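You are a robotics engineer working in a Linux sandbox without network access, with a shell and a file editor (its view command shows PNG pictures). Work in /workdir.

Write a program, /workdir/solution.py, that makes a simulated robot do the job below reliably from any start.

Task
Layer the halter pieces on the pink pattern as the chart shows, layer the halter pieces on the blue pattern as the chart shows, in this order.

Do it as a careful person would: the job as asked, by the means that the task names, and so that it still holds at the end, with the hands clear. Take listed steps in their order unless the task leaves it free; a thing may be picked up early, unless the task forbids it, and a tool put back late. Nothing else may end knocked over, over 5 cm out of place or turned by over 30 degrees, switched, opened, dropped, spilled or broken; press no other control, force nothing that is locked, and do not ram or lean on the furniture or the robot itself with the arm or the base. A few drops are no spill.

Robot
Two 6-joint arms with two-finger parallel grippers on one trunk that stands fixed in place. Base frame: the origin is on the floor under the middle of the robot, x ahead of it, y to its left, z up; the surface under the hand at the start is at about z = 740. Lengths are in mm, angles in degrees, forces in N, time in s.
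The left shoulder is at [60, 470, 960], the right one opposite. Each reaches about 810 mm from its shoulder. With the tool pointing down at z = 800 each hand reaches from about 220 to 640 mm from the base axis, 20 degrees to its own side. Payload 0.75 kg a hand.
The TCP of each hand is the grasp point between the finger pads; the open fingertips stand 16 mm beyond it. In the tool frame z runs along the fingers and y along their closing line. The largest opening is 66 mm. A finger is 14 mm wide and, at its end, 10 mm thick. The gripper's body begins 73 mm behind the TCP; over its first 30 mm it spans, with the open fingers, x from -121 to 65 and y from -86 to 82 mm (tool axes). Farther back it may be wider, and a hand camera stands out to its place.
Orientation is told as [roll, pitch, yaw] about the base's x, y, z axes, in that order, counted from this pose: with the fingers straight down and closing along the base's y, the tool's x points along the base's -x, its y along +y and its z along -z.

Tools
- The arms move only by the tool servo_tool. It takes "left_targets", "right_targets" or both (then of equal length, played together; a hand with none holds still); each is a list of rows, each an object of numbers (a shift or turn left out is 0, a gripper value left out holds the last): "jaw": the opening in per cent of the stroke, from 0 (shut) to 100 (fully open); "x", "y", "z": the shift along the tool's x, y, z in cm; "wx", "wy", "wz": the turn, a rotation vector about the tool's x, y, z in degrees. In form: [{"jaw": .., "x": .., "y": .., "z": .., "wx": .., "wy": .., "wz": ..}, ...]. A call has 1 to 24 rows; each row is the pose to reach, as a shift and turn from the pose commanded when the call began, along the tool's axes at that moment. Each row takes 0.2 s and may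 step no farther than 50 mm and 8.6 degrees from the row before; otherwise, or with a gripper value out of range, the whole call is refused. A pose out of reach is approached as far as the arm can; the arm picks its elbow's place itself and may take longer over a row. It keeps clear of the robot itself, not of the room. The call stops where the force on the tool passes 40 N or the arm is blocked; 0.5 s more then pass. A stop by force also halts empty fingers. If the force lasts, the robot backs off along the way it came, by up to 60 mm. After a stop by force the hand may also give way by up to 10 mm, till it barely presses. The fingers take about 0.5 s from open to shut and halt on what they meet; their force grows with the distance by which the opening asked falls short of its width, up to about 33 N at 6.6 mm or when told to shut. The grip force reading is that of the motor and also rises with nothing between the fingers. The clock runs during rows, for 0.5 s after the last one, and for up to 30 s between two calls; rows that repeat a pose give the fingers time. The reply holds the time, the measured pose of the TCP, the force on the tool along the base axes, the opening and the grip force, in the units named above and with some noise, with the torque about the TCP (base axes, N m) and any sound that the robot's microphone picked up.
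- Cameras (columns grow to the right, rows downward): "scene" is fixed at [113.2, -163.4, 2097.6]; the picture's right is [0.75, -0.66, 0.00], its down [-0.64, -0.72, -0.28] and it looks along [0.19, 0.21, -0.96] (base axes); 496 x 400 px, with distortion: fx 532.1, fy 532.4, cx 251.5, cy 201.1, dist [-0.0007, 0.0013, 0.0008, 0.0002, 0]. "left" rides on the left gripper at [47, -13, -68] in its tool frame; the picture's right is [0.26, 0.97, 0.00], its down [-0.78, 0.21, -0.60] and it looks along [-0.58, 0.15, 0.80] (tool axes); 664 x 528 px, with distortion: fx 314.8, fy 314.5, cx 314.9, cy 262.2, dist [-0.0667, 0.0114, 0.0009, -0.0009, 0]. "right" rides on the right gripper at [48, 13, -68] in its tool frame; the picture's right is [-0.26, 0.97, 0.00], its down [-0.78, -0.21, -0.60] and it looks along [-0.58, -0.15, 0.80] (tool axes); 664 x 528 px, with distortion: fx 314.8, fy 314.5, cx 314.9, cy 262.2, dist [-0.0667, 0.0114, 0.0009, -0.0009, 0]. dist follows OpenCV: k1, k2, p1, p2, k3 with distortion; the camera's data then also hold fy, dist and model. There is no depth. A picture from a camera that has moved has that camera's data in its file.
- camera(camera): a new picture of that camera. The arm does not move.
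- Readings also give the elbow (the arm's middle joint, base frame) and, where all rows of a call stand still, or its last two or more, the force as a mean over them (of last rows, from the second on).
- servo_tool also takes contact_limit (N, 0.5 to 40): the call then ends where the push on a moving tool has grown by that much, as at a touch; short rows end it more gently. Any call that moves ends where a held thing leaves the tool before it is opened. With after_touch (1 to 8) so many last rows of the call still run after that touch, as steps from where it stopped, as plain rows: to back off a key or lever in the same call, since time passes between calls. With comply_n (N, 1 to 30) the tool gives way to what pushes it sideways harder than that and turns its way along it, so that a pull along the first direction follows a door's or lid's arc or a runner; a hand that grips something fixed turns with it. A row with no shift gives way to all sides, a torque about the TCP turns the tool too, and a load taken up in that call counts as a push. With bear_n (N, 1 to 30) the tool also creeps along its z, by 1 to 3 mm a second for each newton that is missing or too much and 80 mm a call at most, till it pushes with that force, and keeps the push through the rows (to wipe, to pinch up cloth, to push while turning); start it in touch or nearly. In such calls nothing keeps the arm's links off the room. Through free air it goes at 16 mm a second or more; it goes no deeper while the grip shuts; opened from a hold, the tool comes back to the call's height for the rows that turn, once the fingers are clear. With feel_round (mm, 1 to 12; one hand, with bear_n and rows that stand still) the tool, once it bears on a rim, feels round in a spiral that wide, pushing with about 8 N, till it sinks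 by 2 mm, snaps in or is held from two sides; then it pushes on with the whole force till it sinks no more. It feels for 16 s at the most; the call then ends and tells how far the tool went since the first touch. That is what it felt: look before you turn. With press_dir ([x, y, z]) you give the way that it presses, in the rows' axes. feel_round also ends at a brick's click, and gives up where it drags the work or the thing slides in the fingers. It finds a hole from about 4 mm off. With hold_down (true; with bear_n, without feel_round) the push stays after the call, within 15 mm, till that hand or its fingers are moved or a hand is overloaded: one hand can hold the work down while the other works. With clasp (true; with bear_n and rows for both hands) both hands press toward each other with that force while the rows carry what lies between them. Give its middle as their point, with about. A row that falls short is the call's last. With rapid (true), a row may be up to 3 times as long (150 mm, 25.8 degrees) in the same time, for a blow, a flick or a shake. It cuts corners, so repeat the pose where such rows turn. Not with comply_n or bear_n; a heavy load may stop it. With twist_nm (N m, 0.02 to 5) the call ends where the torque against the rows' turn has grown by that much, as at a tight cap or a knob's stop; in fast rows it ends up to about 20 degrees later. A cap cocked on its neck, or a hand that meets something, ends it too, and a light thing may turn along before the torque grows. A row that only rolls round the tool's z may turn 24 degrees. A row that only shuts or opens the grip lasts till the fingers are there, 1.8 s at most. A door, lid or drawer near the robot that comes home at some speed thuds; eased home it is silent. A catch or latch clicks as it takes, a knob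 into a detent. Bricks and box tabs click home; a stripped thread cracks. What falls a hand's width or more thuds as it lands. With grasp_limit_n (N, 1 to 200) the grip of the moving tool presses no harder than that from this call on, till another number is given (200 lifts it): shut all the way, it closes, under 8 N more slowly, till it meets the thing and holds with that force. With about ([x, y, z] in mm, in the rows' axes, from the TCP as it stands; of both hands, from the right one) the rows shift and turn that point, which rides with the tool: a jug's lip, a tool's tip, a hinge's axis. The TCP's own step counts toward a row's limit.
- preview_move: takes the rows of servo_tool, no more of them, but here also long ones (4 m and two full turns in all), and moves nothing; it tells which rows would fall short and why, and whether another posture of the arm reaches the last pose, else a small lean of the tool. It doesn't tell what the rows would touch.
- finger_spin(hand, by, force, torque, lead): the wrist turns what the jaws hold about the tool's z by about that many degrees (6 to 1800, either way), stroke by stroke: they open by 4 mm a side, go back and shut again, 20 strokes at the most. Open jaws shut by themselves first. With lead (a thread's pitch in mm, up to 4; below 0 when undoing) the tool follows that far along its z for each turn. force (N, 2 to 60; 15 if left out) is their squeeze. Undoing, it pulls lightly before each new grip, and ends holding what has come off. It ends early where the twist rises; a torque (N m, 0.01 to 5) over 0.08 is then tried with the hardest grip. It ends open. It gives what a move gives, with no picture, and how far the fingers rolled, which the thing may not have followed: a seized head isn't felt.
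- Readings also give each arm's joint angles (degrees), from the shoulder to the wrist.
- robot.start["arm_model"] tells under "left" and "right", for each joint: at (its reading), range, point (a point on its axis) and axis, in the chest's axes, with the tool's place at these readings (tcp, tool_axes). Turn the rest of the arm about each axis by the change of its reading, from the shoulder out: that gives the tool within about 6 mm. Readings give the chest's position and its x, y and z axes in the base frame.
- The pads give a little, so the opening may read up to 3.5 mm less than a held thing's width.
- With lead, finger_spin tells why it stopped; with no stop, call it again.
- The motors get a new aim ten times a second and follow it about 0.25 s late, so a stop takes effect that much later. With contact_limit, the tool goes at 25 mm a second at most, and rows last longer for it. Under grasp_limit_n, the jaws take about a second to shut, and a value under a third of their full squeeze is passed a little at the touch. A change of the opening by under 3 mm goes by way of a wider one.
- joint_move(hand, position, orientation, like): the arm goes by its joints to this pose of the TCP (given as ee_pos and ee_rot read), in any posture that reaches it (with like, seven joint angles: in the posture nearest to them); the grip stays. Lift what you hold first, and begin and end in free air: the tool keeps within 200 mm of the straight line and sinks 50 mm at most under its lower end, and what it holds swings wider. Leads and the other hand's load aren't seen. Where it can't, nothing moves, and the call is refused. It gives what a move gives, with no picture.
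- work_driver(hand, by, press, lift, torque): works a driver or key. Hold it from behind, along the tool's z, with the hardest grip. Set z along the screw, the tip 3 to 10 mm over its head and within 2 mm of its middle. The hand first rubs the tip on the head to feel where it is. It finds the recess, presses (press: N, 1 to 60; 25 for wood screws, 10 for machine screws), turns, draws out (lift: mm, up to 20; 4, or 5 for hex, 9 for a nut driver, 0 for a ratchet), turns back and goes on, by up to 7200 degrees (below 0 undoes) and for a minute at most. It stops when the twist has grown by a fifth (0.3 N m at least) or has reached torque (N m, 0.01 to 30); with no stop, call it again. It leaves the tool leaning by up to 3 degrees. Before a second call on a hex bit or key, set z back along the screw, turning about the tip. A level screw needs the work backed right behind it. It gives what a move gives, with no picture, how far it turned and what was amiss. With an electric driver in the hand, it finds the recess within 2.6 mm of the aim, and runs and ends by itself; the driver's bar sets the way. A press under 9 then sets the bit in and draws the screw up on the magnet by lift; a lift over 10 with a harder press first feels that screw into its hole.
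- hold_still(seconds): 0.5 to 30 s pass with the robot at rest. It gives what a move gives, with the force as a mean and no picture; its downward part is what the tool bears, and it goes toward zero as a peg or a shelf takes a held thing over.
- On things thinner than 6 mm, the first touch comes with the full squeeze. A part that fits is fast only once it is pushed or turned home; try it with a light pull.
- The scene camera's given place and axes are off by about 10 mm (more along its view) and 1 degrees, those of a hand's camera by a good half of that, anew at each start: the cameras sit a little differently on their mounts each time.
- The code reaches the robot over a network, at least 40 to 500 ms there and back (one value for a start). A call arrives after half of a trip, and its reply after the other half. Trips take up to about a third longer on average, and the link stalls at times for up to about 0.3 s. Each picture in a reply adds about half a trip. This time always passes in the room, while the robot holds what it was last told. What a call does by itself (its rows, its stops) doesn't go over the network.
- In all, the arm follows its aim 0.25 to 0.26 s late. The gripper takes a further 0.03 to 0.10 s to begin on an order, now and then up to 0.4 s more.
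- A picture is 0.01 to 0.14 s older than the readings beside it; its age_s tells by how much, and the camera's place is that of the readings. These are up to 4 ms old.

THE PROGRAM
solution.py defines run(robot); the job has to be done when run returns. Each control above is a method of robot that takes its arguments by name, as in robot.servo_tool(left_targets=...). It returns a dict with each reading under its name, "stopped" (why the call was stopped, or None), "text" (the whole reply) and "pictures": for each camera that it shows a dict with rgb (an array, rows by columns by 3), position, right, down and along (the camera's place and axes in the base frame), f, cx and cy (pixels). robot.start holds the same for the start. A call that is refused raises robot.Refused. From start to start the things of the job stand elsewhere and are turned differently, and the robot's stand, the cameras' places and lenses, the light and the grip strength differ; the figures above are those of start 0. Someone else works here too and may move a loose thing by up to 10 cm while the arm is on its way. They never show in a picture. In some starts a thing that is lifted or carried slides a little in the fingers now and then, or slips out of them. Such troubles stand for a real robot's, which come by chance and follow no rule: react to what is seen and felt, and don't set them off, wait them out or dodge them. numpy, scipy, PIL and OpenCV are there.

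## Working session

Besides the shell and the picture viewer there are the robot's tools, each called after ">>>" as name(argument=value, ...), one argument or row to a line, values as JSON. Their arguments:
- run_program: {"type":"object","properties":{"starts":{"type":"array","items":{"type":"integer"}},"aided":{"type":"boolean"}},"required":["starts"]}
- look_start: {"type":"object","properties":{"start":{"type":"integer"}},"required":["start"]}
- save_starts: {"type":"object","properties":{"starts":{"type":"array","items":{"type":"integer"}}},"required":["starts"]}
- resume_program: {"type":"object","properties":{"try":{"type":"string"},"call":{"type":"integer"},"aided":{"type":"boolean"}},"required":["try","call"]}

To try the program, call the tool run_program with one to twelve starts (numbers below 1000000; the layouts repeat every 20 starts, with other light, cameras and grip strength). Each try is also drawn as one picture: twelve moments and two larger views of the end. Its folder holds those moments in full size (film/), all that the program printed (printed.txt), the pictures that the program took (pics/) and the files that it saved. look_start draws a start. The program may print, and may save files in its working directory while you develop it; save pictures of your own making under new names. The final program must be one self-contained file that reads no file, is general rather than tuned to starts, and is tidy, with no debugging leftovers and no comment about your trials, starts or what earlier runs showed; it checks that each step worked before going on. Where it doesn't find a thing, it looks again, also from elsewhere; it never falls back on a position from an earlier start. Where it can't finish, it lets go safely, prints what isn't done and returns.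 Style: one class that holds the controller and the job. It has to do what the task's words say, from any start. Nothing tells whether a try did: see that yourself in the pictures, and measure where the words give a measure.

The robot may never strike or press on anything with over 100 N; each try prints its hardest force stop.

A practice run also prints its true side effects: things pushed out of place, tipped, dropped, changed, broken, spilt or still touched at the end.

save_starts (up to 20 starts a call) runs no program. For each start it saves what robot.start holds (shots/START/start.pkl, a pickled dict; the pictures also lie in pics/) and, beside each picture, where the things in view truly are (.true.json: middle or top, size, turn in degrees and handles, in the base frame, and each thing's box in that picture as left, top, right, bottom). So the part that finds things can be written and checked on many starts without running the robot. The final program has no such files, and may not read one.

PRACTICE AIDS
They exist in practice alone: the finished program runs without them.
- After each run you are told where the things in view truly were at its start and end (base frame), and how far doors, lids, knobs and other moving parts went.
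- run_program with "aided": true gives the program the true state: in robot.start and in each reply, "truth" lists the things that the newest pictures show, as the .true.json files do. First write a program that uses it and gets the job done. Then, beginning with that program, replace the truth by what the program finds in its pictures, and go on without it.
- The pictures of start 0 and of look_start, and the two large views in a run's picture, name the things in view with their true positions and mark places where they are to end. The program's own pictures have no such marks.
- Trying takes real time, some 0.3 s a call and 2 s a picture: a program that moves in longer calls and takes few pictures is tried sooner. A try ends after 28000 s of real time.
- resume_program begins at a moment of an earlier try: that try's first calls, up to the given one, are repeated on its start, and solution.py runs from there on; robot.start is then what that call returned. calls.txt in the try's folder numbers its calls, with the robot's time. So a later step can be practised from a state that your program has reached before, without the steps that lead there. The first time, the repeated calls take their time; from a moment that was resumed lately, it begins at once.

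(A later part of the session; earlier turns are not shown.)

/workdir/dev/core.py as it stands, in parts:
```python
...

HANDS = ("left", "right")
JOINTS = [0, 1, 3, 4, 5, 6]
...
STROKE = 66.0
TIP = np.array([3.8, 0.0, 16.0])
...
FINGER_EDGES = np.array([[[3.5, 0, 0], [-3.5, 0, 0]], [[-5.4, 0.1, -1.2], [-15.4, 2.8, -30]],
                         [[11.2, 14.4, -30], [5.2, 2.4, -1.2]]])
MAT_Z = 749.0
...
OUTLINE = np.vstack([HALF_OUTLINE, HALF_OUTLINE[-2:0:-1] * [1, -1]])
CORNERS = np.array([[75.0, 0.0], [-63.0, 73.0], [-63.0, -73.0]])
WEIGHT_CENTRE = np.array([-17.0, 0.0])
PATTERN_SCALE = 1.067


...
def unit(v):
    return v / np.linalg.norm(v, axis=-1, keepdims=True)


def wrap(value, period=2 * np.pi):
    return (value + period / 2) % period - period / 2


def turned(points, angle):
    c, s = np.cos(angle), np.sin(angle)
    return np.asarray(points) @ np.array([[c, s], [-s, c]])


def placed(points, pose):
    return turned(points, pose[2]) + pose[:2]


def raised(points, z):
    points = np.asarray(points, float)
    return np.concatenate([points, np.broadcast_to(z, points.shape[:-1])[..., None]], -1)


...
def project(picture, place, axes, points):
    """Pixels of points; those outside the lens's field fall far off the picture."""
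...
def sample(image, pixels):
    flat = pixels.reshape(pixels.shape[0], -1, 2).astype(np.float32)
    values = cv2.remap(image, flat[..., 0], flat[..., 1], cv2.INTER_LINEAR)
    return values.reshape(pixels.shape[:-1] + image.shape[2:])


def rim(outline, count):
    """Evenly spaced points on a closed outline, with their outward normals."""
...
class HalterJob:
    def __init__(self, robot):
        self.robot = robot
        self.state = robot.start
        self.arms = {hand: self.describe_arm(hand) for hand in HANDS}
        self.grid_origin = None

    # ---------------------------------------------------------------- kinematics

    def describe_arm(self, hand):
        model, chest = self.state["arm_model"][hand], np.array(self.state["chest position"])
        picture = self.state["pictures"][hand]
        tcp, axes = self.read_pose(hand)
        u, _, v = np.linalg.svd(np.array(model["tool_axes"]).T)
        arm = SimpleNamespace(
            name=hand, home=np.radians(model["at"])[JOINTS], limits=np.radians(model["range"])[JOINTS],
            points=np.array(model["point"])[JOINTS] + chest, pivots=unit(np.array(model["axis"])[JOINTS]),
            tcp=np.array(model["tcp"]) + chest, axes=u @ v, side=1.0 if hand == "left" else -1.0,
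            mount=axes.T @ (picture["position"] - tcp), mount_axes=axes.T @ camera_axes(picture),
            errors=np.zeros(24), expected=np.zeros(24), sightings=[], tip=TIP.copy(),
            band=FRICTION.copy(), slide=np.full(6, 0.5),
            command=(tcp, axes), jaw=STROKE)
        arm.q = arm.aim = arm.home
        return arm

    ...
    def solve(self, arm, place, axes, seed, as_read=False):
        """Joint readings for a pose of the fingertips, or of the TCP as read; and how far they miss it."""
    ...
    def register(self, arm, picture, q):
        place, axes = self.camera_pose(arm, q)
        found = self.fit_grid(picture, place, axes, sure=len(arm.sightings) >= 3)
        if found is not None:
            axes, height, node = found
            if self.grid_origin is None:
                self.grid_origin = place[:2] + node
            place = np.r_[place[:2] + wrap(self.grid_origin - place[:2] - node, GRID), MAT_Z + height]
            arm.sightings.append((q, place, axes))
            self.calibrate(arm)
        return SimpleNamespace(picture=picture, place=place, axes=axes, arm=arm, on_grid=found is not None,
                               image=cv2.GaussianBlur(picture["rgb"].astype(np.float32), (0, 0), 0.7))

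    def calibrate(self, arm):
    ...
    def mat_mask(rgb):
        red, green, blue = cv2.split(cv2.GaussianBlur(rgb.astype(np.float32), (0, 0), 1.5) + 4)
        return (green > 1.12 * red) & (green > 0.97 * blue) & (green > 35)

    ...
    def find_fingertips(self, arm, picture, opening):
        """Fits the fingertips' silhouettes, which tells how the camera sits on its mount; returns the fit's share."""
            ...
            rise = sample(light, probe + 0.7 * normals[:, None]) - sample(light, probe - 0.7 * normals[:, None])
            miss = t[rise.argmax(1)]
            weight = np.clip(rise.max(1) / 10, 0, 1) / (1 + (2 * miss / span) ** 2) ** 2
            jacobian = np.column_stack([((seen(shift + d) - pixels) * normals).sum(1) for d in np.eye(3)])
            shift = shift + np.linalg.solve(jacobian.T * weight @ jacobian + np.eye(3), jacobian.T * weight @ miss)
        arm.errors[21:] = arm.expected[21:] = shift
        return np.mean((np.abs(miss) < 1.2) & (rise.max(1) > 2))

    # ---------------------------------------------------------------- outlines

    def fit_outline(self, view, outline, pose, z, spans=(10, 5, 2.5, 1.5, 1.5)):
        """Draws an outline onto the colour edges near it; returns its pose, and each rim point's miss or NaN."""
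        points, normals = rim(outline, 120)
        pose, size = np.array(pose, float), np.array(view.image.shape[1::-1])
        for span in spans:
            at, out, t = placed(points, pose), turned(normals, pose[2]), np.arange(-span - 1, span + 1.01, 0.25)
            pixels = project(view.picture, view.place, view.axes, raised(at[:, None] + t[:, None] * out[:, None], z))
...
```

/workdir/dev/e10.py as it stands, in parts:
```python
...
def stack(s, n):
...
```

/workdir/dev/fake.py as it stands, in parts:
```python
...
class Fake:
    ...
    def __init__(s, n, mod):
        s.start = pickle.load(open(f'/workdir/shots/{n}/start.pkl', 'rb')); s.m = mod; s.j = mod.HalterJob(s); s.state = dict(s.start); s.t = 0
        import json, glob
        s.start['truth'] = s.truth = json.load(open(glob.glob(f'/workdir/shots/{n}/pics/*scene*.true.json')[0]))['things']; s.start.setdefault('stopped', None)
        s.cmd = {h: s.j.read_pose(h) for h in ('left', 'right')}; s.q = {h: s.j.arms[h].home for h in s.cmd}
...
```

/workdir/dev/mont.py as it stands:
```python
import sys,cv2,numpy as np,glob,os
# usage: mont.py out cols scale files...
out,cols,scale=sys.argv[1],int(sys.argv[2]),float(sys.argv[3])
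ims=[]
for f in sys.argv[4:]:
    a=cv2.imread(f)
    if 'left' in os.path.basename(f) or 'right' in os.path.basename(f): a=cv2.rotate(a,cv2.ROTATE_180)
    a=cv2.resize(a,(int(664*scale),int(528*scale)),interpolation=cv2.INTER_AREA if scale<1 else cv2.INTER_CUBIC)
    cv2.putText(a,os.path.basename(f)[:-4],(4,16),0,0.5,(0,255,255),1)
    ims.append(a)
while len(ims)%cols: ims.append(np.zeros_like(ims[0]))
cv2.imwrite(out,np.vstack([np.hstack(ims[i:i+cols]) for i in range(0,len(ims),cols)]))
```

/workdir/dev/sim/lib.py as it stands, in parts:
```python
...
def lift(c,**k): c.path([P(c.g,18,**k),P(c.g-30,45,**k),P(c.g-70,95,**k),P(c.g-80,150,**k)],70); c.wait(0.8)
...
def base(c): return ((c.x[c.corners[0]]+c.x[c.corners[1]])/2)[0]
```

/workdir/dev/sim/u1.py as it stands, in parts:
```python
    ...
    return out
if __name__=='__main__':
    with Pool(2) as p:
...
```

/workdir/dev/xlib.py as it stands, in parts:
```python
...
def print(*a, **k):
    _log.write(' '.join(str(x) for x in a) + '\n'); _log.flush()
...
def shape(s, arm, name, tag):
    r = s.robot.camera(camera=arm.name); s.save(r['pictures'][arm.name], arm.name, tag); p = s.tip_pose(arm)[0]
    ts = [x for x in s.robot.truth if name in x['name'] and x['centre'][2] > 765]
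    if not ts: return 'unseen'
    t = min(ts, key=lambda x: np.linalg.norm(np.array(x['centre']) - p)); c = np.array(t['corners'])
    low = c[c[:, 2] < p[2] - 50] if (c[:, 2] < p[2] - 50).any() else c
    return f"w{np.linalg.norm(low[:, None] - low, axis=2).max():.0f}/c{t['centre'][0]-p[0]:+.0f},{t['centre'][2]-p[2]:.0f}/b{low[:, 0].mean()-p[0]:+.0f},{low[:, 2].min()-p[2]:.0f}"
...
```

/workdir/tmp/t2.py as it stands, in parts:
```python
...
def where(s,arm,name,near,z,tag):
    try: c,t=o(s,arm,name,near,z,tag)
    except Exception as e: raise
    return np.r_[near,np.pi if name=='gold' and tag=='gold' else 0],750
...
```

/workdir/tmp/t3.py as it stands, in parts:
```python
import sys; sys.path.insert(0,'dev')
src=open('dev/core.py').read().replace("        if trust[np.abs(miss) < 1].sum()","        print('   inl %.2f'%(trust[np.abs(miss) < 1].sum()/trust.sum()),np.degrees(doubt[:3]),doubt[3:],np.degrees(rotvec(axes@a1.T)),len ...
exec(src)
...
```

View /workdir/tmp/a.png

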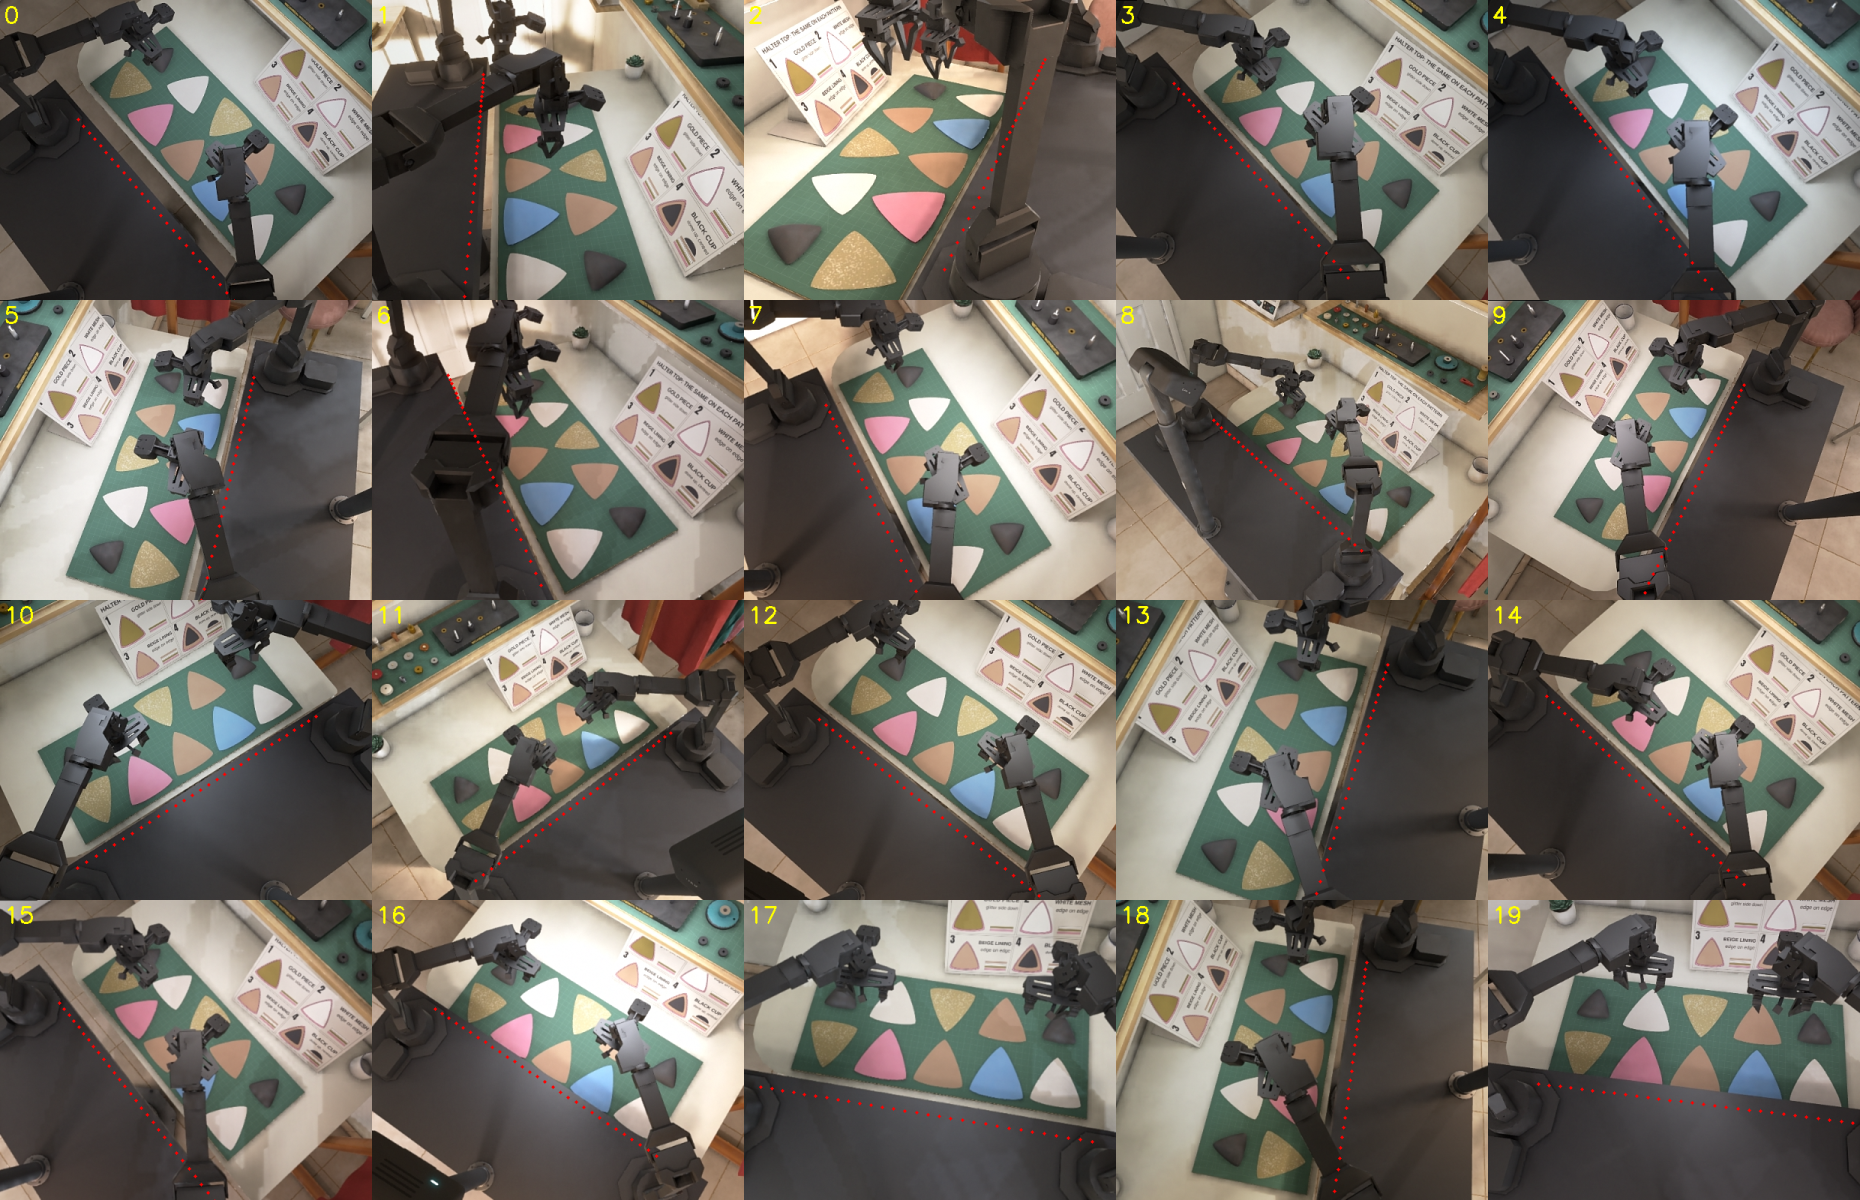

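```bash
cd /workdir; python dev/mont.py tmp/a.png 4 0.55 runs/014_start1/x_{00,01,02,03,07,08,09,10}_*; sed -n 1,60p dev/e10.py | cut -c1-240 | grep -n -i -A14 "cup" | head -30; python - <<'E'
import cv2
a=cv2.imread('/workdir/runs/021_start1/film.png'); print(a.shape); h=a.shape[0]
b=cv2.imread('/workdir/tmp/a.png'); c=a[int(h*0.55):]; c=cv2.resize(c,(b.shape[1],int(c.shape[0]*b.shape[1]/c.shape[1])))
import numpy as np; cv2.imwrite('/workdir/tmp/a.png',np.vstack([b,c]))
E
```

```text
18:def cups(s, n):
19-    for arm, k, pat in ((s.arms['left'], 0, 'pink'), (s.arms['right'], 1, 'blue')):
20:        t = s.T('cup', k); c = np.array(t['centre'][:2]); h = arm.name; R = tool_axes(0); P = np.array(s.T(pat)['centre'][:2])
21-        s.calib(arm, P + [60, 60*arm.side])
22:        s.move(arm, raised(c + [10, 0], 880), R, jaw=STROKE, rest=2); v = s.look(arm); s.save(v.picture, h, 'cup'); pickle.dump((v.picture, v.place, v.axes, t), open(f'cup{k}.pkl', 'wb'))
23-        pp, _ = s.locate(arm, pat, P, 753); off = pp[:2] - P
24-        st = {1: (8, 20), 3: (14, 28)}[n][k]; g = c + off + [64 - st, 0]
25:        s.move(arm, raised(g, 810), R, jaw=66, rest=0); z = s.land(arm, g, R, 749); s.snap(h, f'cupland{st}', ['cup'])
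26:        s.grip(arm, [0], grasp_limit_n=10); s.grip(arm, [0], grasp_limit_n=10); s.show(arm, 'shut'); s.snap(h, 'cupshut', ['cup'])
27:        s.move(arm, raised(g, z+20), R, step=6); s.move(arm, raised(g, z+110), R, step=15, rest=2); s.show(arm, 'up'); s.snap(h, 'cupup', ['cup'])
28:        s.move(arm, raised(g, z+40), R, step=15, rest=1);  s.snap(h, 'cuplow', ['cup']); s.move(arm, raised(g, z+5), R, step=6, rest=1); s.snap(h, 'cupdown', ['cup'])
29:        s.grip(arm, [60]); s.move(arm, raised(g, z+50), step=15, rest=0); s.move(arm, raised(c + [10, 0], 880), R, jaw=STROKE, rest=2); s.snap(h, 'cupdone', ['cup'])
30-        s.move(arm, [330, 400*arm.side, 930], R)
31-def stack(s, n):
32-    for arm, pat, ks in ((s.arms['left'], 'pink', (0, 0, 0)), (s.arms['right'], 'blue', (1, 1, 1))):
33-        h = arm.name; P = np.array(s.T(pat)['centre'][:2]); s.calib(arm, P + [60, 60*arm.side]); x = np.array([1.0, 0])
34-        pp, _ = s.locate(arm, pat, P, 753); s.off = pp[:2] - P; b = pp[:2] - [75, 0]; var = (n + ks[0]) % 2
35-        for name, k in zip(('gold', 'mesh', 'lining'), ks):
36-            near = np.array(s.T(name, k)['centre'][:2]); pose, tz = s.locate(arm, name, near, 751); u = turned([1, 0], pose[2])
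37-            t0 = s.reach_tilt(arm, raised(placed([70, 0], pose), 750)); R = tool_axes(0, t0); print(name, 'tilt', np.degrees(t0), 'var', var)
38-            ok, g, z = s.straddle(arm, pose, 6, R)
39-            if not ok: s.grip(arm, [50]); s.move(arm, raised(g, 850)); break
40-            def way(pts):
41-                return [(raised(p, z + dz), tool_axes(0, s.reach_tilt(arm, raised(p, z + dz), 0, D(t)))) for p, dz, t in pts]
42-            d0 = np.degrees(t0)
43-            s.curve(arm, way([(g - u*25, 45, d0), (g - u*70, 100, d0), (g - u*80, 150, d0)]), step=15, rest=0); z += 4
--
59:    if n in (1, 3): cups(s, n)
60-    else: stack(s, n)
(1000, 1280, 3)
```

View /workdir/tmp/a.png

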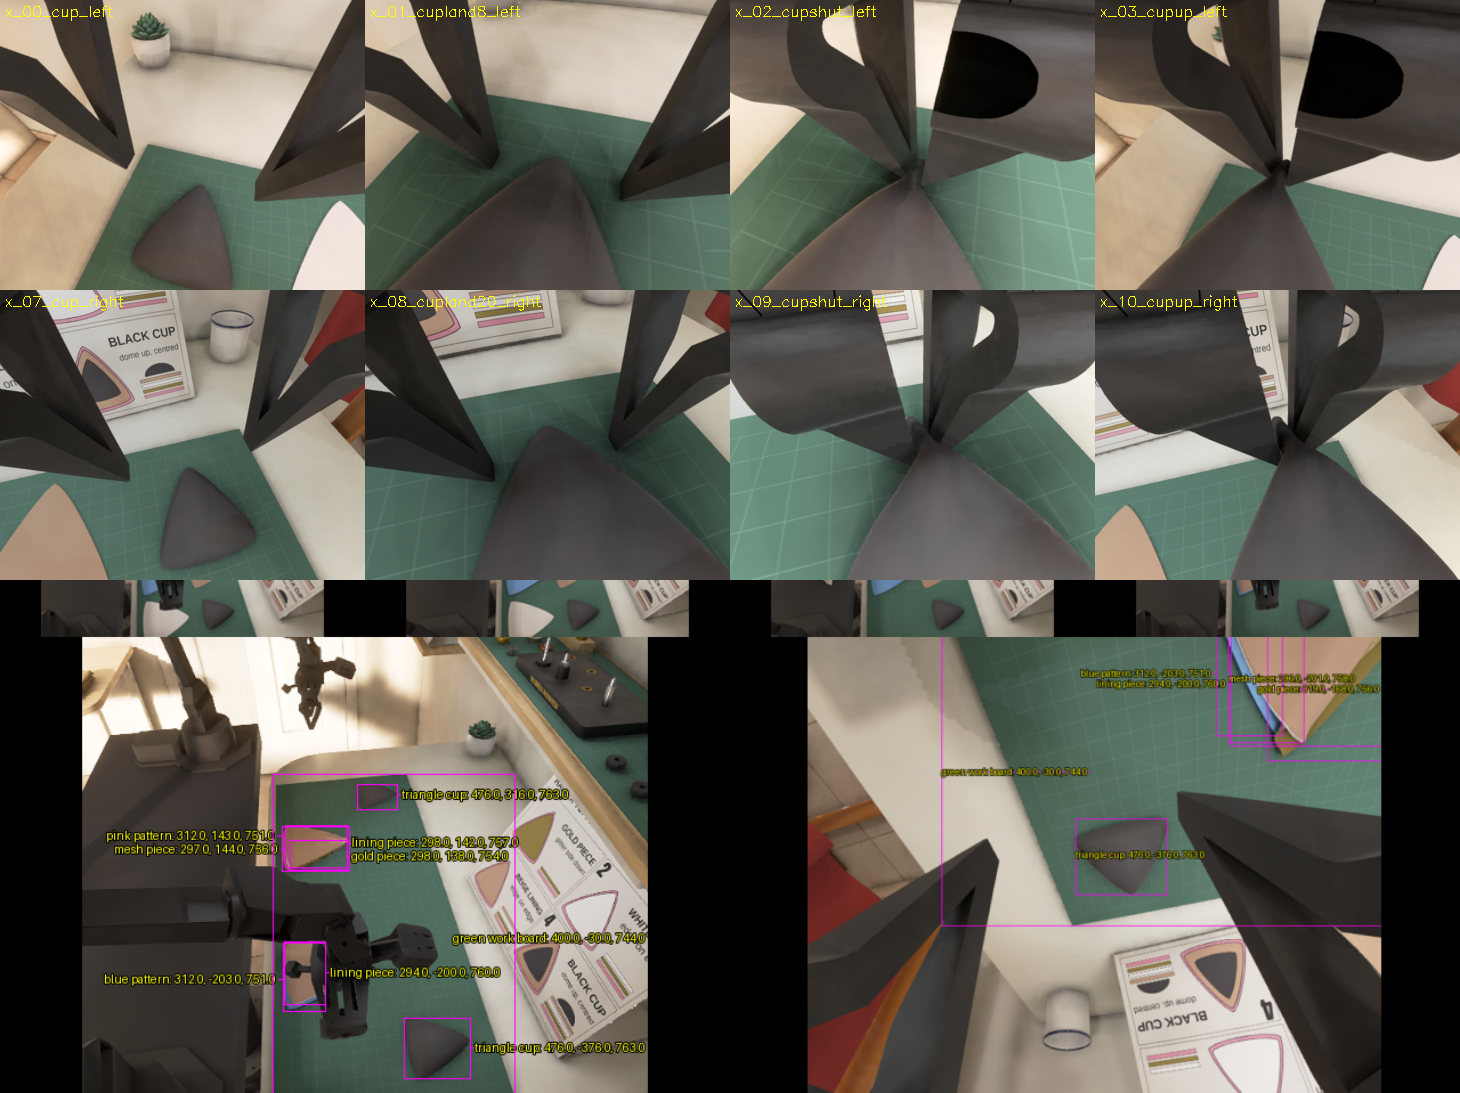

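```bash
cd /workdir; for n in 1 4 2 15 16 0; do echo == $n; grep -E "^off" runs/021_start$n/log.txt | tr '\n' ' '; echo; grep -E "land|PINCH" runs/021_start$n/log.txt | sed -E 's/   land //; s/7([45][0-9])\./\1./g; s/PINCH//; s/stops/s/; s/dyaw.*//' | paste - - | cut -c1-170 | sed -n '2,3p;6,8p'; done
```

```text
== 1
off [-2.6 -2.5] off [-2.6 -3.2] 
50.7:5 50.4:10 xy [ 2.4 -1.1]	 l [-3.   2.3] z 50.4 s 0 1.2 tilt -6 
50.6:5 50.4:8 xy [ 0.8 -0. ]	 l [-7.2 -0.1] z 50.4 s 0 1.7 tilt -6 
51.2:5 50.6:5 49.6:7 49.6:12 xy [0.9 0.4]	 r [-7.1 -1.3] z 49.6 s 0 1.8 tilt 0 
49.9:8 49.7:11 xy [ 1.  -0.8]	 r [-6.6 -1.8] z 49.7 s 0 1.5 tilt 0 
== 4
off [-0.2 -3.7] off [-0.1 -4.4] 
49.8:4 49.7:7 49.7:9 49.6:14 xy [ 0.8 -1.6]	 l [-2.8  1.6] z 49.6 s 0 1.4 tilt -6 
53.1:3 52.7:4 50.3:5 50.2:8 50.2:11 xy [ 4.3 -3.1]	 l [-3.4  1. ] z 50.2 s 1 1.6 tilt -6 
50.5:6 49.3:5 49.0:8 48.9:11 xy [ 0.1 -0.3]	 r [-7.1 -1.1] z 48.9 s 1 1.6 tilt 0 
50.1:4 49.1:7 49.0:11 xy [ 0.5 -0.1]	 r [-6.5 -1.7] z 49.0 s 1 1.2 tilt 0 
== 2
off [ 0.4 -2.6] off [ 0.2 -3.3] 
51.4:4 49.7:8 49.6:11 xy [1.2 0.2]	 l [-6.4  1.6] z 49.6 s 0 1.4 tilt 0 
49.7:4 49.5:7 49.5:10 xy [ 0.5 -0.4]	 l [-6.  -0.7] z 49.5 s 0 1.5 tilt 0 
50.8:5 50.9:7 50.8:9 xy [1.5 1.9]	 r [-3.5  0.7] z 50.8 s 0 1.6 tilt -30 
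50.7:7 50.6:8 50.5:10 50.4:10 50.8:11 50.8:12 xy [4.6 2.9]	 r [-3.   1.3] z 50.8 s 0 1.4 tilt -30 
== 15
off [-2.3 -1.2] off [-2.3 -1.9] 
50.4:4 50.1:6 50.1:8 xy [ 2.3 -0.9]	 l [-5.  -0.1] z 50.1 s 0 1.6 tilt -6 
49.4:6 49.3:10 xy [-0.6 -0.8]	 l [-8.4 -0.9] z 49.3 s 0 1.6 tilt 0 
52.7:3 51.7:6 51.6:9 xy [2.4 0.8]	 r [-4.2 -1.7] z 51.6 s 0 1.6 tilt -30 
51.7:3 51.5:6 51.7:7 51.6:10 xy [3.9 1.2]	 r [-3.8 -0.3] z 51.6 s 0 1.6 tilt -30 
== 16
off [-3.9 -2.1] off [-3.7 -2.8] 
50.7:6 50.3:9 50.2:13 xy [-0.3 -0.4]	 l [-7.6 -0.1] z 50.2 s 1 1.6 tilt 0 
50.6:5 50.5:11 xy [ 1.5 -0.4]	 l [-5.8  0.5] z 50.5 s 1 1.5 tilt 0 
49.9:9 49.8:13 xy [1.3 1.7]	 r [-6.2  1.2] z 49.8 s 1 1.6 tilt 0 
== 0
off [ 1.6 -0.3] off [ 1.3 -1.1] 
50.1:4 50.0:7 50.0:9 xy [0.6 0.2]	 l [-6.2  0.4] z 50.0 s 1 1.4 tilt 0 
49.7:5 49.8:4 49.8:10 xy [-0.8 -0.3]	 l [-7.   0.5] z 49.8 s 1 1.2 tilt 0 
52.4:8 52.2:11 52.3:9 52.2:10 52.2:14 xy [3.8 3.4]	 r [-2.1  2.6] z 52.2 s 0 1.4 tilt -36 
52.4:6 52.3:8 52.1:11 xy [2.1 3. ]	 r [-7.6  5.1] z 52.1 s 0 1.9 tilt -36 
```

```bash
cd /workdir; python - <<'E'
s=open('dev/core.py').read()
head=s[:s.index("    # ---------------------------------------------------------------- outlines")]
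head=head.replace('''CORNERS = np.array([[75.0, 0.0], [-63.0, 73.0], [-63.0, -73.0]])
WEIGHT_CENTRE = np.array([-17.0, 0.0])
PATTERN_SCALE = 1.067
''','''APEX = np.array([75.0, 0.0])
CENTROID = np.array([-17.0, 0.0])
AXLE = np.array([-45.0, 0.0])  # the point of a dragged piece that doesn't slide sideways
CLOTH_THICKNESS = 1.4
PATTERN_Z = MAT_Z + 4

# Logarithms of colours against the mat's: red less green, blue less green, green; and the speckle.
TONES = {"mat": (0.0, 0.0, 0.0, 0.02), "glitter": (0.39, -0.15, 0.3, 0.03), "plain": (0.41, -0.43, -0.04, 0.005),
         "mesh": (0.31, 0.09, 0.58, 0.003), "lining": (0.48, -0.04, 0.21, 0.004), "cup": (0.32, 0.12, -0.58, 0.01),
         "pink": (0.68, 0.26, 0.16, 0.004), "blue": (0.02, 0.35, 0.29, 0.004)}
TONE_SPREAD = np.array([0.06, 0.06, 0.3, 0.012])
FACES = {"gold": ("glitter", "plain"), "mesh": ("mesh",), "lining": ("lining",), "cup": ("cup",),
         "pink": ("pink",), "blue": ("blue",)}
SIZES = {"gold": 1.0, "mesh": 1.0, "lining": 1.0, "cup": 0.7, "pink": 1.067, "blue": 1.067}

# The plan is a picture of the work area from above.
PLAN_CORNER, PLAN_CELL, PLAN_SHAPE = np.array([130.0, -700.0]), 2.0, (300, 700)
''')
head=head.replace('''        self.grid_origin = None

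''','''        self.grid_origin = None
        self.cells = PLAN_CORNER + PLAN_CELL * np.stack(np.indices(PLAN_SHAPE), -1)
        self.plan = np.full(PLAN_SHAPE, -1)
        self.plan_worth = np.zeros(PLAN_SHAPE)
        self.stacks = {}

''',1)
head=head.replace('''        return SimpleNamespace(picture=picture, place=place, axes=axes, arm=arm, on_grid=found is not None,
                               image=cv2.GaussianBlur(picture["rgb"].astype(np.float32), (0, 0), 0.7))
''','''        return self.view_of(arm, picture, place, axes)
''').replace("command=(tcp, axes), jaw=STROKE)","command=(tcp, axes), jaw=STROKE, turn=np.zeros(3), mat=np.array([86.0, 114.0, 100.0]), load=None)")
open('dev/p1.py','w').write(head)
E
cat > dev/p2.py <<'E'
    # ---------------------------------------------------------------- seeing

    def view_of(self, arm, picture, place, axes):
        """A picture with its camera's pose and its tones."""
        rgb, mat = picture["rgb"].astype(np.float32), self.mat_mask(picture["rgb"])
        if mat.sum() > 3000:
            arm.mat = np.median(rgb[mat], axis=0)
        red, green, blue = cv2.split(np.log((cv2.GaussianBlur(rgb, (0, 0), 0.7) + 5) / (arm.mat + 5)).astype(np.float32))
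        ripple = np.abs(red + green - cv2.GaussianBlur(red + green, (0, 0), 4)) / 2
        speckle = cv2.medianBlur(np.minimum(ripple * 2000, 60).astype(np.uint8), 15).astype(np.float32) / 2000
        return SimpleNamespace(arm=arm, picture=picture, place=place, axes=axes,
                               tones=cv2.merge([red - green, blue - green, green, speckle]))

    @staticmethod
    def pixels_of(view, points):
        """Where points lie in a view, and whether they are in it and clear of the open fingers."""
        arm, pixels = view.arm, project(view.picture, view.place, view.axes, points)
        clear = ((pixels > 2) & (pixels < np.array(view.tones.shape[1::-1]) - 3)).all(-1)
        sight = unit((points - view.place) @ view.axes @ arm.mount_axes.T)
        for side in ([1, 1, 1], [1, -1, 1]):
            edges = (FINGER_EDGES + [0, STROKE / 2, 0]) * side + TIP - arm.mount - arm.expected[21:]
            walls = unit(np.cross(edges[:, 0], edges[:, 1]))
            walls *= np.sign(walls @ edges.mean((0, 1)))[:, None]
            clear &= (sight @ walls.T).min(-1) < -0.025
        return pixels, clear

    def draw_plan(self, view):
        """Enters what a view shows in the plan, where it sees at least nearly as steeply as earlier ones."""
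        points = raised(self.cells, MAT_Z + 2)
        pixels, clear = self.pixels_of(view, points)
        tones = sample(cv2.GaussianBlur(view.tones, (0, 0), 1.5), pixels)
        distance = np.linalg.norm((tones[..., None, :] - list(TONES.values())) / TONE_SPREAD, axis=-1)
        worth = clear * unit(view.place - points)[..., 2]
        better = worth > np.maximum(self.plan_worth, 0.45)
        self.plan[better], self.plan_worth[better] = distance.argmin(-1)[better], worth[better]

    def shows(self, *tones):
        return np.isin(self.plan, [list(TONES).index(tone) for tone in tones])

    def things(self, kind):
        """The things of a kind in the plan, stacks left out: their middles, main faces and corners' bearings."""
        whole = cv2.contourArea(OUTLINE.astype(np.float32)) * (SIZES[kind] / PLAN_CELL) ** 2
        labels, count = ndimage.label(ndimage.binary_opening(self.shows(*FACES[kind]), iterations=2))
        around, found = ~self.shows("mesh", "cup") & (self.plan >= 0), []
        for label in np.nonzero(np.bincount(labels.ravel(), minlength=count + 1)[1:] > 0.25 * whole)[0] + 1:
            blob = ndimage.binary_fill_holes(labels == label)
            ring = ndimage.binary_dilation(blob, iterations=6) & ~ndimage.binary_dilation(blob, iterations=2)
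            middle = self.cells[blob].mean(0)
            stacked = any(stack.layers and np.linalg.norm(middle - stack.pose[:2]) < 50 for stack in self.stacks.values())
            if blob.sum() > 1.7 * whole or around[ring].mean() < 0.6 or stacked:
                continue
            spread = (self.cells[blob] - middle) @ [1, 1j]
            found.append(SimpleNamespace(
                kind=kind, middle=middle, blob=blob, share=blob.sum() / whole, bearing=np.angle((spread ** 3).sum()) / 3,
                face=max(FACES[kind], key=lambda face: self.shows(face)[blob].sum())))
        return sorted(found, key=lambda thing: abs(np.log(thing.share)))

    def fit_outline(self, view, face, size, pose, height, spans=(8, 4, 2.5, 2, 2), part=1.0):
        """Draws an outline onto the edges of a face's colour near it, using that part of its length from the base.

        height gives the heights of points of the rim. Returns the pose and the share of the visible rim that fits.
        """
        points, normals = rim(OUTLINE * size, 150)
        used = points[:, 0] < size * APEX[0] * (2 * part - 1)
        points, normals, pose = points[used], normals[used], np.array(pose, float)
        for span in spans:
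            at, out, t = placed(points, pose), turned(normals, pose[2]), np.arange(-span - 2, span + 2.01, 0.25)
            probes = raised(at[:, None] + t[:, None] * out[:, None], np.reshape(height(at, out), (-1, 1)))
            pixels, clear = self.pixels_of(view, probes)
            tones = (sample(view.tones, pixels)[..., :3] - TONES[face][:3]) / (1.6 * TONE_SPREAD[:3])
            likeness = np.exp(-0.5 * (tones ** 2).sum(-1))
            change = np.linalg.norm((tones[:, 12:-4] - tones[:, 4:-12]) * [1, 1, 2], axis=2)
            score = np.sqrt(change) * likeness[:, :-16] * np.clip(1.3 - likeness[:, 16:] / (likeness[:, :-16] + 0.01), 0, 1)
            near = score > 0.6 * score.max(1, keepdims=True)
            miss = t[8:-8][(change * near).argmax(1)]
            visible, strength = clear.all(1), np.clip(score.max(1) / 0.3, 0, 1)
            weight = visible * strength / (1 + (2 * miss / span) ** 2) ** 2
            lever = at - pose[:2]
            jacobian = np.column_stack([out, lever[:, 0] * out[:, 1] - lever[:, 1] * out[:, 0]])
            pose += np.linalg.solve(jacobian.T * weight @ jacobian + np.diag([0.1, 0.1, 300]), jacobian.T * weight @ miss)
        fits = visible & (strength > 0.5)
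        return pose, np.exp(-0.5 * miss[fits] ** 2 / 1.2 ** 2).sum() / max(visible.sum(), len(points) / 2)

    def fit_pattern(self, view, colour, pose, spans=(8, 4, 2.5, 2, 2)):
        """Where a pattern's side faces the camera, its colour ends at the mat."""
        def height(at, out):
            return np.where(((view.place[:2] - at) * out).sum(1) > 0, MAT_Z + 1, PATTERN_Z)
        return self.fit_outline(view, colour, SIZES[colour], pose, height, spans)

    def fit_thing(self, view, thing, heading):
        """The pose of a thing and how well it fits; of its three corners, the one toward heading is the likeliest apex."""
        fits, size = [], SIZES[thing.kind]
        for angle in thing.bearing + np.radians([0, 120, 240]):
            pose = np.r_[thing.middle - turned(CENTROID * size, angle), angle]
            if thing.kind in PATTERNS:
                pose, fit = self.fit_pattern(view, thing.kind, pose)
            else:
                pose, fit = self.fit_outline(view, thing.face, size, pose, lambda at, out: MAT_Z + 1.5)
            fits.append((fit + 0.06 * np.cos(pose[2] - heading), fit, pose))
        _, thing.fit, thing.pose = max(fits, key=lambda entry: entry[0])
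        return thing

    def fit_held(self, view, face, stack, guess, lift, spans=(12, 6, 3, 2, 2)):
        """The pose of a piece that lies on a stack, but for its apex, which is held up by lift."""
        floor = PATTERN_Z + CLOTH_THICKNESS * (stack.layers + 1)
        border, normals = rim(OUTLINE * SIZES[stack.colour], 60)

        def height(at, out):
            local = turned(at - stack.pose[:2], -stack.pose[2])
            beyond = ((local[:, None] - border) * normals).sum(2).max(1)
            station = np.linalg.norm(at - placed(APEX, guess), axis=1)
            return np.interp(beyond, [5, 35], [floor, MAT_Z + 1.5]) + lift * np.clip(1 - station / 70, 0, 1) ** 2
        return self.fit_outline(view, face, 1.0, guess, height, spans, part=0.8)

E
sed -i 's/^HANDS = ("left", "right")/HANDS = ("left", "right")\nPATTERNS = ("pink", "blue")\nLAYERS = ("gold", "mesh", "lining", "cup")/' dev/p1.py
cat > tmp/v1.py <<'E'
import sys,glob,pickle,numpy as np,cv2,collections,time
exec(open('dev/p1.py').read()+open('dev/p2.py').read())
np.set_printoptions(precision=2,suppress=True,linewidth=170)
class R: pass
def job(n):
    r=R(); r.start=pickle.load(open(f'shots/{n}/start.pkl','rb')); return HalterJob(r)
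PAL=np.array([[60,120,60],[0,215,255],[0,128,128],[255,255,255],[150,190,240],[40,40,40],[200,100,255],[255,150,60],[128,0,128]],np.uint8)
def tips(j,arm,pic):
    j.find_fingertips(arm,pic,STROKE)
if __name__=='__main__':
  S=collections.defaultdict(list); ims=[]
  for n in (1,3,4,5,0,2,15,16):
    j=job(n); done=set()
    for f in sorted(glob.glob(f'runs/021_start{n}/v_*.pkl')):
        pic,place,axes,truth=pickle.load(open(f,'rb')); h=glob.glob(f.replace('v_','x_')[:-4]+'_*.png')[0].split('_')[-1][:-4]; arm=j.arms[h]
        if h not in done: tips(j,arm,pic); done.add(h)
        if 'done' in f: continue
        v=j.view_of(arm,pic,place,axes); j.plan[:]=-1; j.plan_worth[:]=0; t0=time.time(); j.draw_plan(v)
        kind=f.split('_')[-1][:-4]
        if n in(1,16) and kind in('pink','gold'): ims.append(PAL[j.plan][::-1,::-1][:, 50:650])
        for k in SIZES:
            for t in j.things(k):
                tr=min((x for x in truth if 'board' not in x['name']),key=lambda x:np.linalg.norm(x['centre'][:2]-t.middle)); d=np.linalg.norm(tr['centre'][:2]-t.middle)
                if k not in tr['name'] or d>25: print('odd',n,f[-14:],k,t.middle,round(t.share,2),tr['name'],int(d))
                elif np.linalg.norm(t.middle-place[:2])<75 and k==kind or (k=='cup' and t.share>0.9):
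                    j.fit_thing(v,t,1.0); S[k].append(np.r_[t.share,t.fit,abs(np.degrees(wrap(t.pose[2]-np.pi*(k=='gold')))),t.face=='plain',time.time()-t0])
  for k,v in S.items(): v=np.array(v); print(k,len(v),v.min(0),np.median(v,0),v.max(0))
  cv2.imwrite('tmp/a.png',np.vstack([np.hstack(ims[i:i+3]) for i in(0,3)]))
E
python tmp/v1.py
```

```text
odd 1 /v_01_blue.pkl lining [324.15 -38.19] 0.42 lining piece 30
odd 1 /v_56_mesh.pkl blue [ 308.76 -230.17] 0.36 blue pattern 27
odd 1 _66_lining.pkl cup [ 714.87 -285.96] 0.26 black thumb nut 4
odd 3 /v_01_blue.pkl lining [326.39 -41.3 ] 0.37 lining piece 33
odd 3 /v_01_blue.pkl cup [ 700.54 -307.32] 0.53 chart 86
odd 3 /v_56_mesh.pkl gold [ 318.86 -206.29] 0.32 blue pattern 7
odd 3 /v_56_mesh.pkl cup [ 701.48 -277.8 ] 0.52 chart 57
odd 3 _66_lining.pkl cup [ 689.04 -312.  ] 0.61 black thumb nut 34
odd 4 /v_01_blue.pkl lining [322.17 -39.59] 0.44 lining piece 28
odd 4 /v_01_blue.pkl cup [ 712.59 -277.79] 0.32 chart 75
odd 4 /v_02_gold.pkl mesh [338.32 474.93] 1.66 gold piece 159
odd 4 /v_02_gold.pkl cup [362.2  649.05] 0.36 gold piece 334
odd 4 /v_47_mesh.pkl mesh [ 324.76 -550.66] 1.19 mesh piece 177
odd 4 _57_lining.pkl mesh [ 649.59 -239.97] 1.59 black thumb nut 66
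odd 4 _57_lining.pkl cup [ 702.95 -279.87] 0.47 black thumb nut 51
odd 5 /v_01_blue.pkl cup [ 715.33 -305.6 ] 0.27 chart 71
odd 5 _66_lining.pkl cup [ 706.23 -309.13] 0.44 chart 79
odd 0 /v_56_mesh.pkl mesh [ 361.08 -388.39] 1.41 mesh piece 163
odd 0 _66_lining.pkl lining [546.4  -60.57] 0.51 lining piece 26
odd 2 /v_01_blue.pkl lining [327.02 111.79] 0.42 lining piece 33
odd 2 /v_01_blue.pkl cup [ 710.26 -110.01] 0.38 chart 78
odd 2 _29_lining.pkl mesh [296.65 296.33] 1.02 gold piece 1
odd 2 /v_56_mesh.pkl cup [711.5 -88. ] 0.33 chart 56
odd 2 _66_lining.pkl cup [ 702.29 -109.61] 0.49 chart 80
odd 15 /v_01_blue.pkl lining [373.22  63.18] 0.44 lining piece 29
odd 15 _66_lining.pkl mesh [674.08 -98.05] 1.04 black thumb nut 96
odd 16 /v_56_mesh.pkl mesh [ 304.48 -499.8 ] 0.85 mesh piece 184
odd 16 _66_lining.pkl cup [ 694.44 -254.39] 0.59 black thumb nut 32
pink 8 [0.69 0.92 0.06 0.   0.46] [0.76 0.96 0.15 0.   0.64] [0.86 0.99 0.17 0.   0.73]
blue 8 [0.79 0.91 0.   0.   0.56] [0.84 0.96 0.05 0.   0.7 ] [0.88 0.97 0.09 0.   0.82]
gold 16 [0.57 0.24 0.01 0.   0.35] [0.81 0.92 0.08 0.   0.47] [  0.96   0.96 134.27   0.     0.69]
cup 29 [1.06 0.47 0.01 0.   0.51] [1.08 0.52 0.81 0.   0.64] [  1.12   0.62 121.59   0.     1.03]
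mesh 16 [0.88 0.83 0.   0.   0.4 ] [0.96 0.94 0.06 0.   0.52] [1.   0.97 0.21 0.   0.65]
lining 15 [0.67 0.87 0.01 0.   0.4 ] [0.88 0.96 0.06 0.   0.47] [0.93 0.98 0.23 0.   0.65]
```

View /workdir/tmp/a.png

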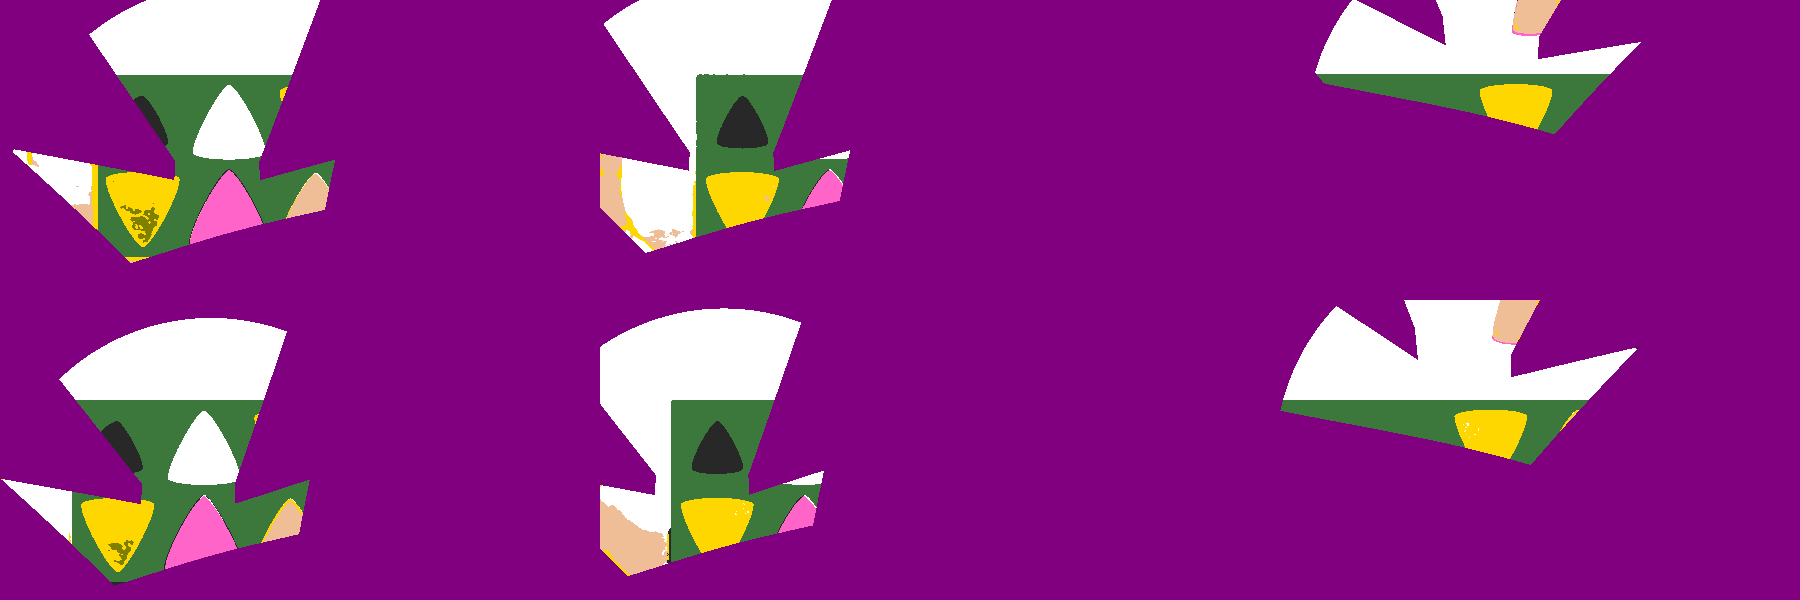

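```bash
cd /workdir; cat > tmp/v2.py <<'E'
exec(open('tmp/v1.py').read().split("if __name__")[0])
res=[]
for n in (1,3,4,5,0,2,15,16):
    j=job(n); done=set()
    for f in sorted(glob.glob(f'runs/021_start{n}/v_0[01]*.pkl')):
        pic=pickle.load(open(f,'rb'))[0]; tips(j,j.arms['left' if 'pink' in f else 'right'],pic)
    line=''
    for f in sorted(glob.glob(f'runs/021_start{n}/w_*.pkl')):
        d=pickle.load(open(f,'rb'))
        if d['name']=='gold': continue
        k=int(f[-5]); col=f.split('_')[-2]; eye=j.arms['right' if col=='pink' else 'left']
        if n in(3,4,5,1,2,16) and col=='blue' or n==15 and col=='pink' or n==16 and d['name']=='lining': continue
        pic,place,axes,og=d['views'][1]; v=j.view_of(eye,pic,place,axes); P=d['P']
        st=SimpleNamespace(colour=col,layers=round((d['floor']-753)/1.4),pose=np.r_[P+d['offs'][1],0])
        tip=d['tip'][0]; guess=np.r_[tip[0]+d['st']-75,tip[1]*0.5+0.5*st.pose[1],0]
        pose,fit=j.fit_held(v,d['name'],st,guess,tip[2]-d['floor'])
        t=min((x for x in d['truth'] if d['name'] in x['name']),key=lambda x:np.linalg.norm(x['centre'][:2]-P))
        c=placed(CENTROID,pose)-st.pose[:2]; err=c-(t['centre'][:2]-P)
        ax=placed(AXLE,pose)-st.pose[:2]; ap=placed([75-d['st'],0],pose)-st.pose[:2]; hand=tip[:2]-P-d['offs'][0]
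        res.append(np.r_[k,err,ap-hand,fit])
        if k==0: line=f"{n} {col} {d['name'][:4]} grid {int(og)}"
        line+=f" | h{hand[1]:+.0f} a{ax[1]:+.1f} f{fit:.2f}"
        if k==3:
            pp,pf=j.fit_pattern(v,col,st.pose,(3,2,2)); print(line,'| pat',pp[:2]-st.pose[:2],round(pf,2))
res=np.array(res)
for k in range(4): print(k,res[res[:,0]==k,1:].mean(0),res[res[:,0]==k,1:].std(0))
# cup outline
M=[]
for n in (1,3):
    j=job(n)
    for k in (0,1):
        pic,place,axes,t=pickle.load(open(f'runs/014_start{n}/cup{k}.pkl','rb')); arm=j.arms[HANDS[k]]; tips(j,arm,pic); v=j.view_of(arm,pic,place,axes); o=[]
        for size in(0.68,0.69,0.7,0.71,0.72,0.73):
            pose,fit=j.fit_outline(v,'cup',size,np.r_[np.array(t['centre'][:2])+[10,-2],0],lambda a,b:751); o.append(fit)
        print(n,k,np.array(o),pose[:2]-t['centre'][:2],np.degrees(pose[2]), place[:2]-t['centre'][:2])
E
python tmp/v2.py
```

```text
1 pink mesh grid 1 | h-1 a-0.0 f0.48 | h+11 a+1.1 f0.76 | h+1 a+1.6 f0.69 | h-1 a+2.1 f0.83 | pat [-1.22  0.48] 0.34
1 pink lini grid 1 | h-1 a-1.0 f0.48 | h-12 a-2.9 f0.63 | h-1 a-1.1 f0.69 | h+1 a+1.3 f0.77 | pat [-1.32  0.76] 0.34
3 pink mesh grid 1 | h-1 a+0.9 f0.62 | h-14 a-0.3 f0.68 | h-2 a-0.4 f0.68 | h+1 a+1.3 f0.75 | pat [-1.48  0.32] 0.36
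3 pink lini grid 1 | h-2 a-4.0 f0.48 | h+1 a-1.7 f0.66 | h-0 a+0.4 f0.62 | h-0 a-1.5 f0.82 | pat [-1.49  0.7 ] 0.36
4 pink lini grid 1 | h+1 a+2.6 f0.41 | h-11 a+1.4 f0.57 | h-1 a-0.0 f0.73 | h-1 a+0.8 f0.64 | pat [-1.23 -0.51] 0.62
5 pink mesh grid 1 | h-1 a-7.4 f0.58 | h+13 a-1.9 f0.57 | h-1 a-3.4 f0.62 | h+1 a-3.9 f0.75 | pat [-1.32  0.81] 0.37
5 pink lini grid 1 | h-0 a-4.7 f0.51 | h-12 a-4.9 f0.63 | h-0 a-2.8 f0.62 | h+0 a-4.6 f0.76 | pat [-1.35  1.08] 0.37
0 pink mesh grid 1 | h-1 a+1.8 f0.66 | h+12 a+3.4 f0.70 | h+1 a+3.6 f0.73 | h-0 a+3.8 f0.76 | pat [-0.8   0.24] 0.39
0 pink lini grid 1 | h+0 a-0.3 f0.56 | h-13 a-0.8 f0.62 | h-0 a-2.0 f0.67 | h-1 a-1.8 f0.93 | pat [-0.87  0.23] 0.39
2 pink mesh grid 1 | h+3 a+1.5 f0.58 | h+11 a+2.8 f0.70 | h+1 a+3.7 f0.73 | h+2 a+3.7 f0.80 | pat [-0.7  -0.42] 0.58
2 pink lini grid 1 | h+0 a+0.8 f0.61 | h-12 a-0.1 f0.63 | h-1 a-0.7 f0.71 | h+1 a-0.7 f0.80 | pat [-0.78 -0.27] 0.58
16 pink mesh grid 1 | h-3 a-3.1 f0.30 | h+11 a-1.9 f0.44 | h-0 a-0.7 f0.54 | h+0 a-0.2 f0.63 | pat [2.18 0.75] 0.36
0 [-0.74  1.71  3.22  6.15  0.52] [1.36 0.66 1.37 1.51 0.1 ]
1 [0.34 1.28 4.39 1.83 0.63] [1.06 1.07 1.26 2.09 0.08]
2 [-0.09  1.39  3.78  1.55  0.67] [0.27 0.73 1.01 1.49 0.06]
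3 [0.1  1.16 3.25 0.3  0.77] [0.74 0.57 1.11 1.19 0.08]
1 0 [0.59 0.68 0.76 0.78 0.91 0.93] [10.26 -2.06] -0.20253679117927753 [-26.89 -11.7 ]
1 1 [0.55 0.55 0.56 0.72 0.92 0.92] [10.41 -3.66] 0.10066180804598067 [-33.98  13.78]
3 0 [0.56 0.61 0.7  0.72 0.93 0.92] [11.14 -5.02] 0.05359996951415243 [-41.7  -18.55]
3 1 [0.68 0.7  0.69 0.75 0.94 0.9 ] [11.07 -6.61] 0.10962705880093365 [-30.41  18.15]
```

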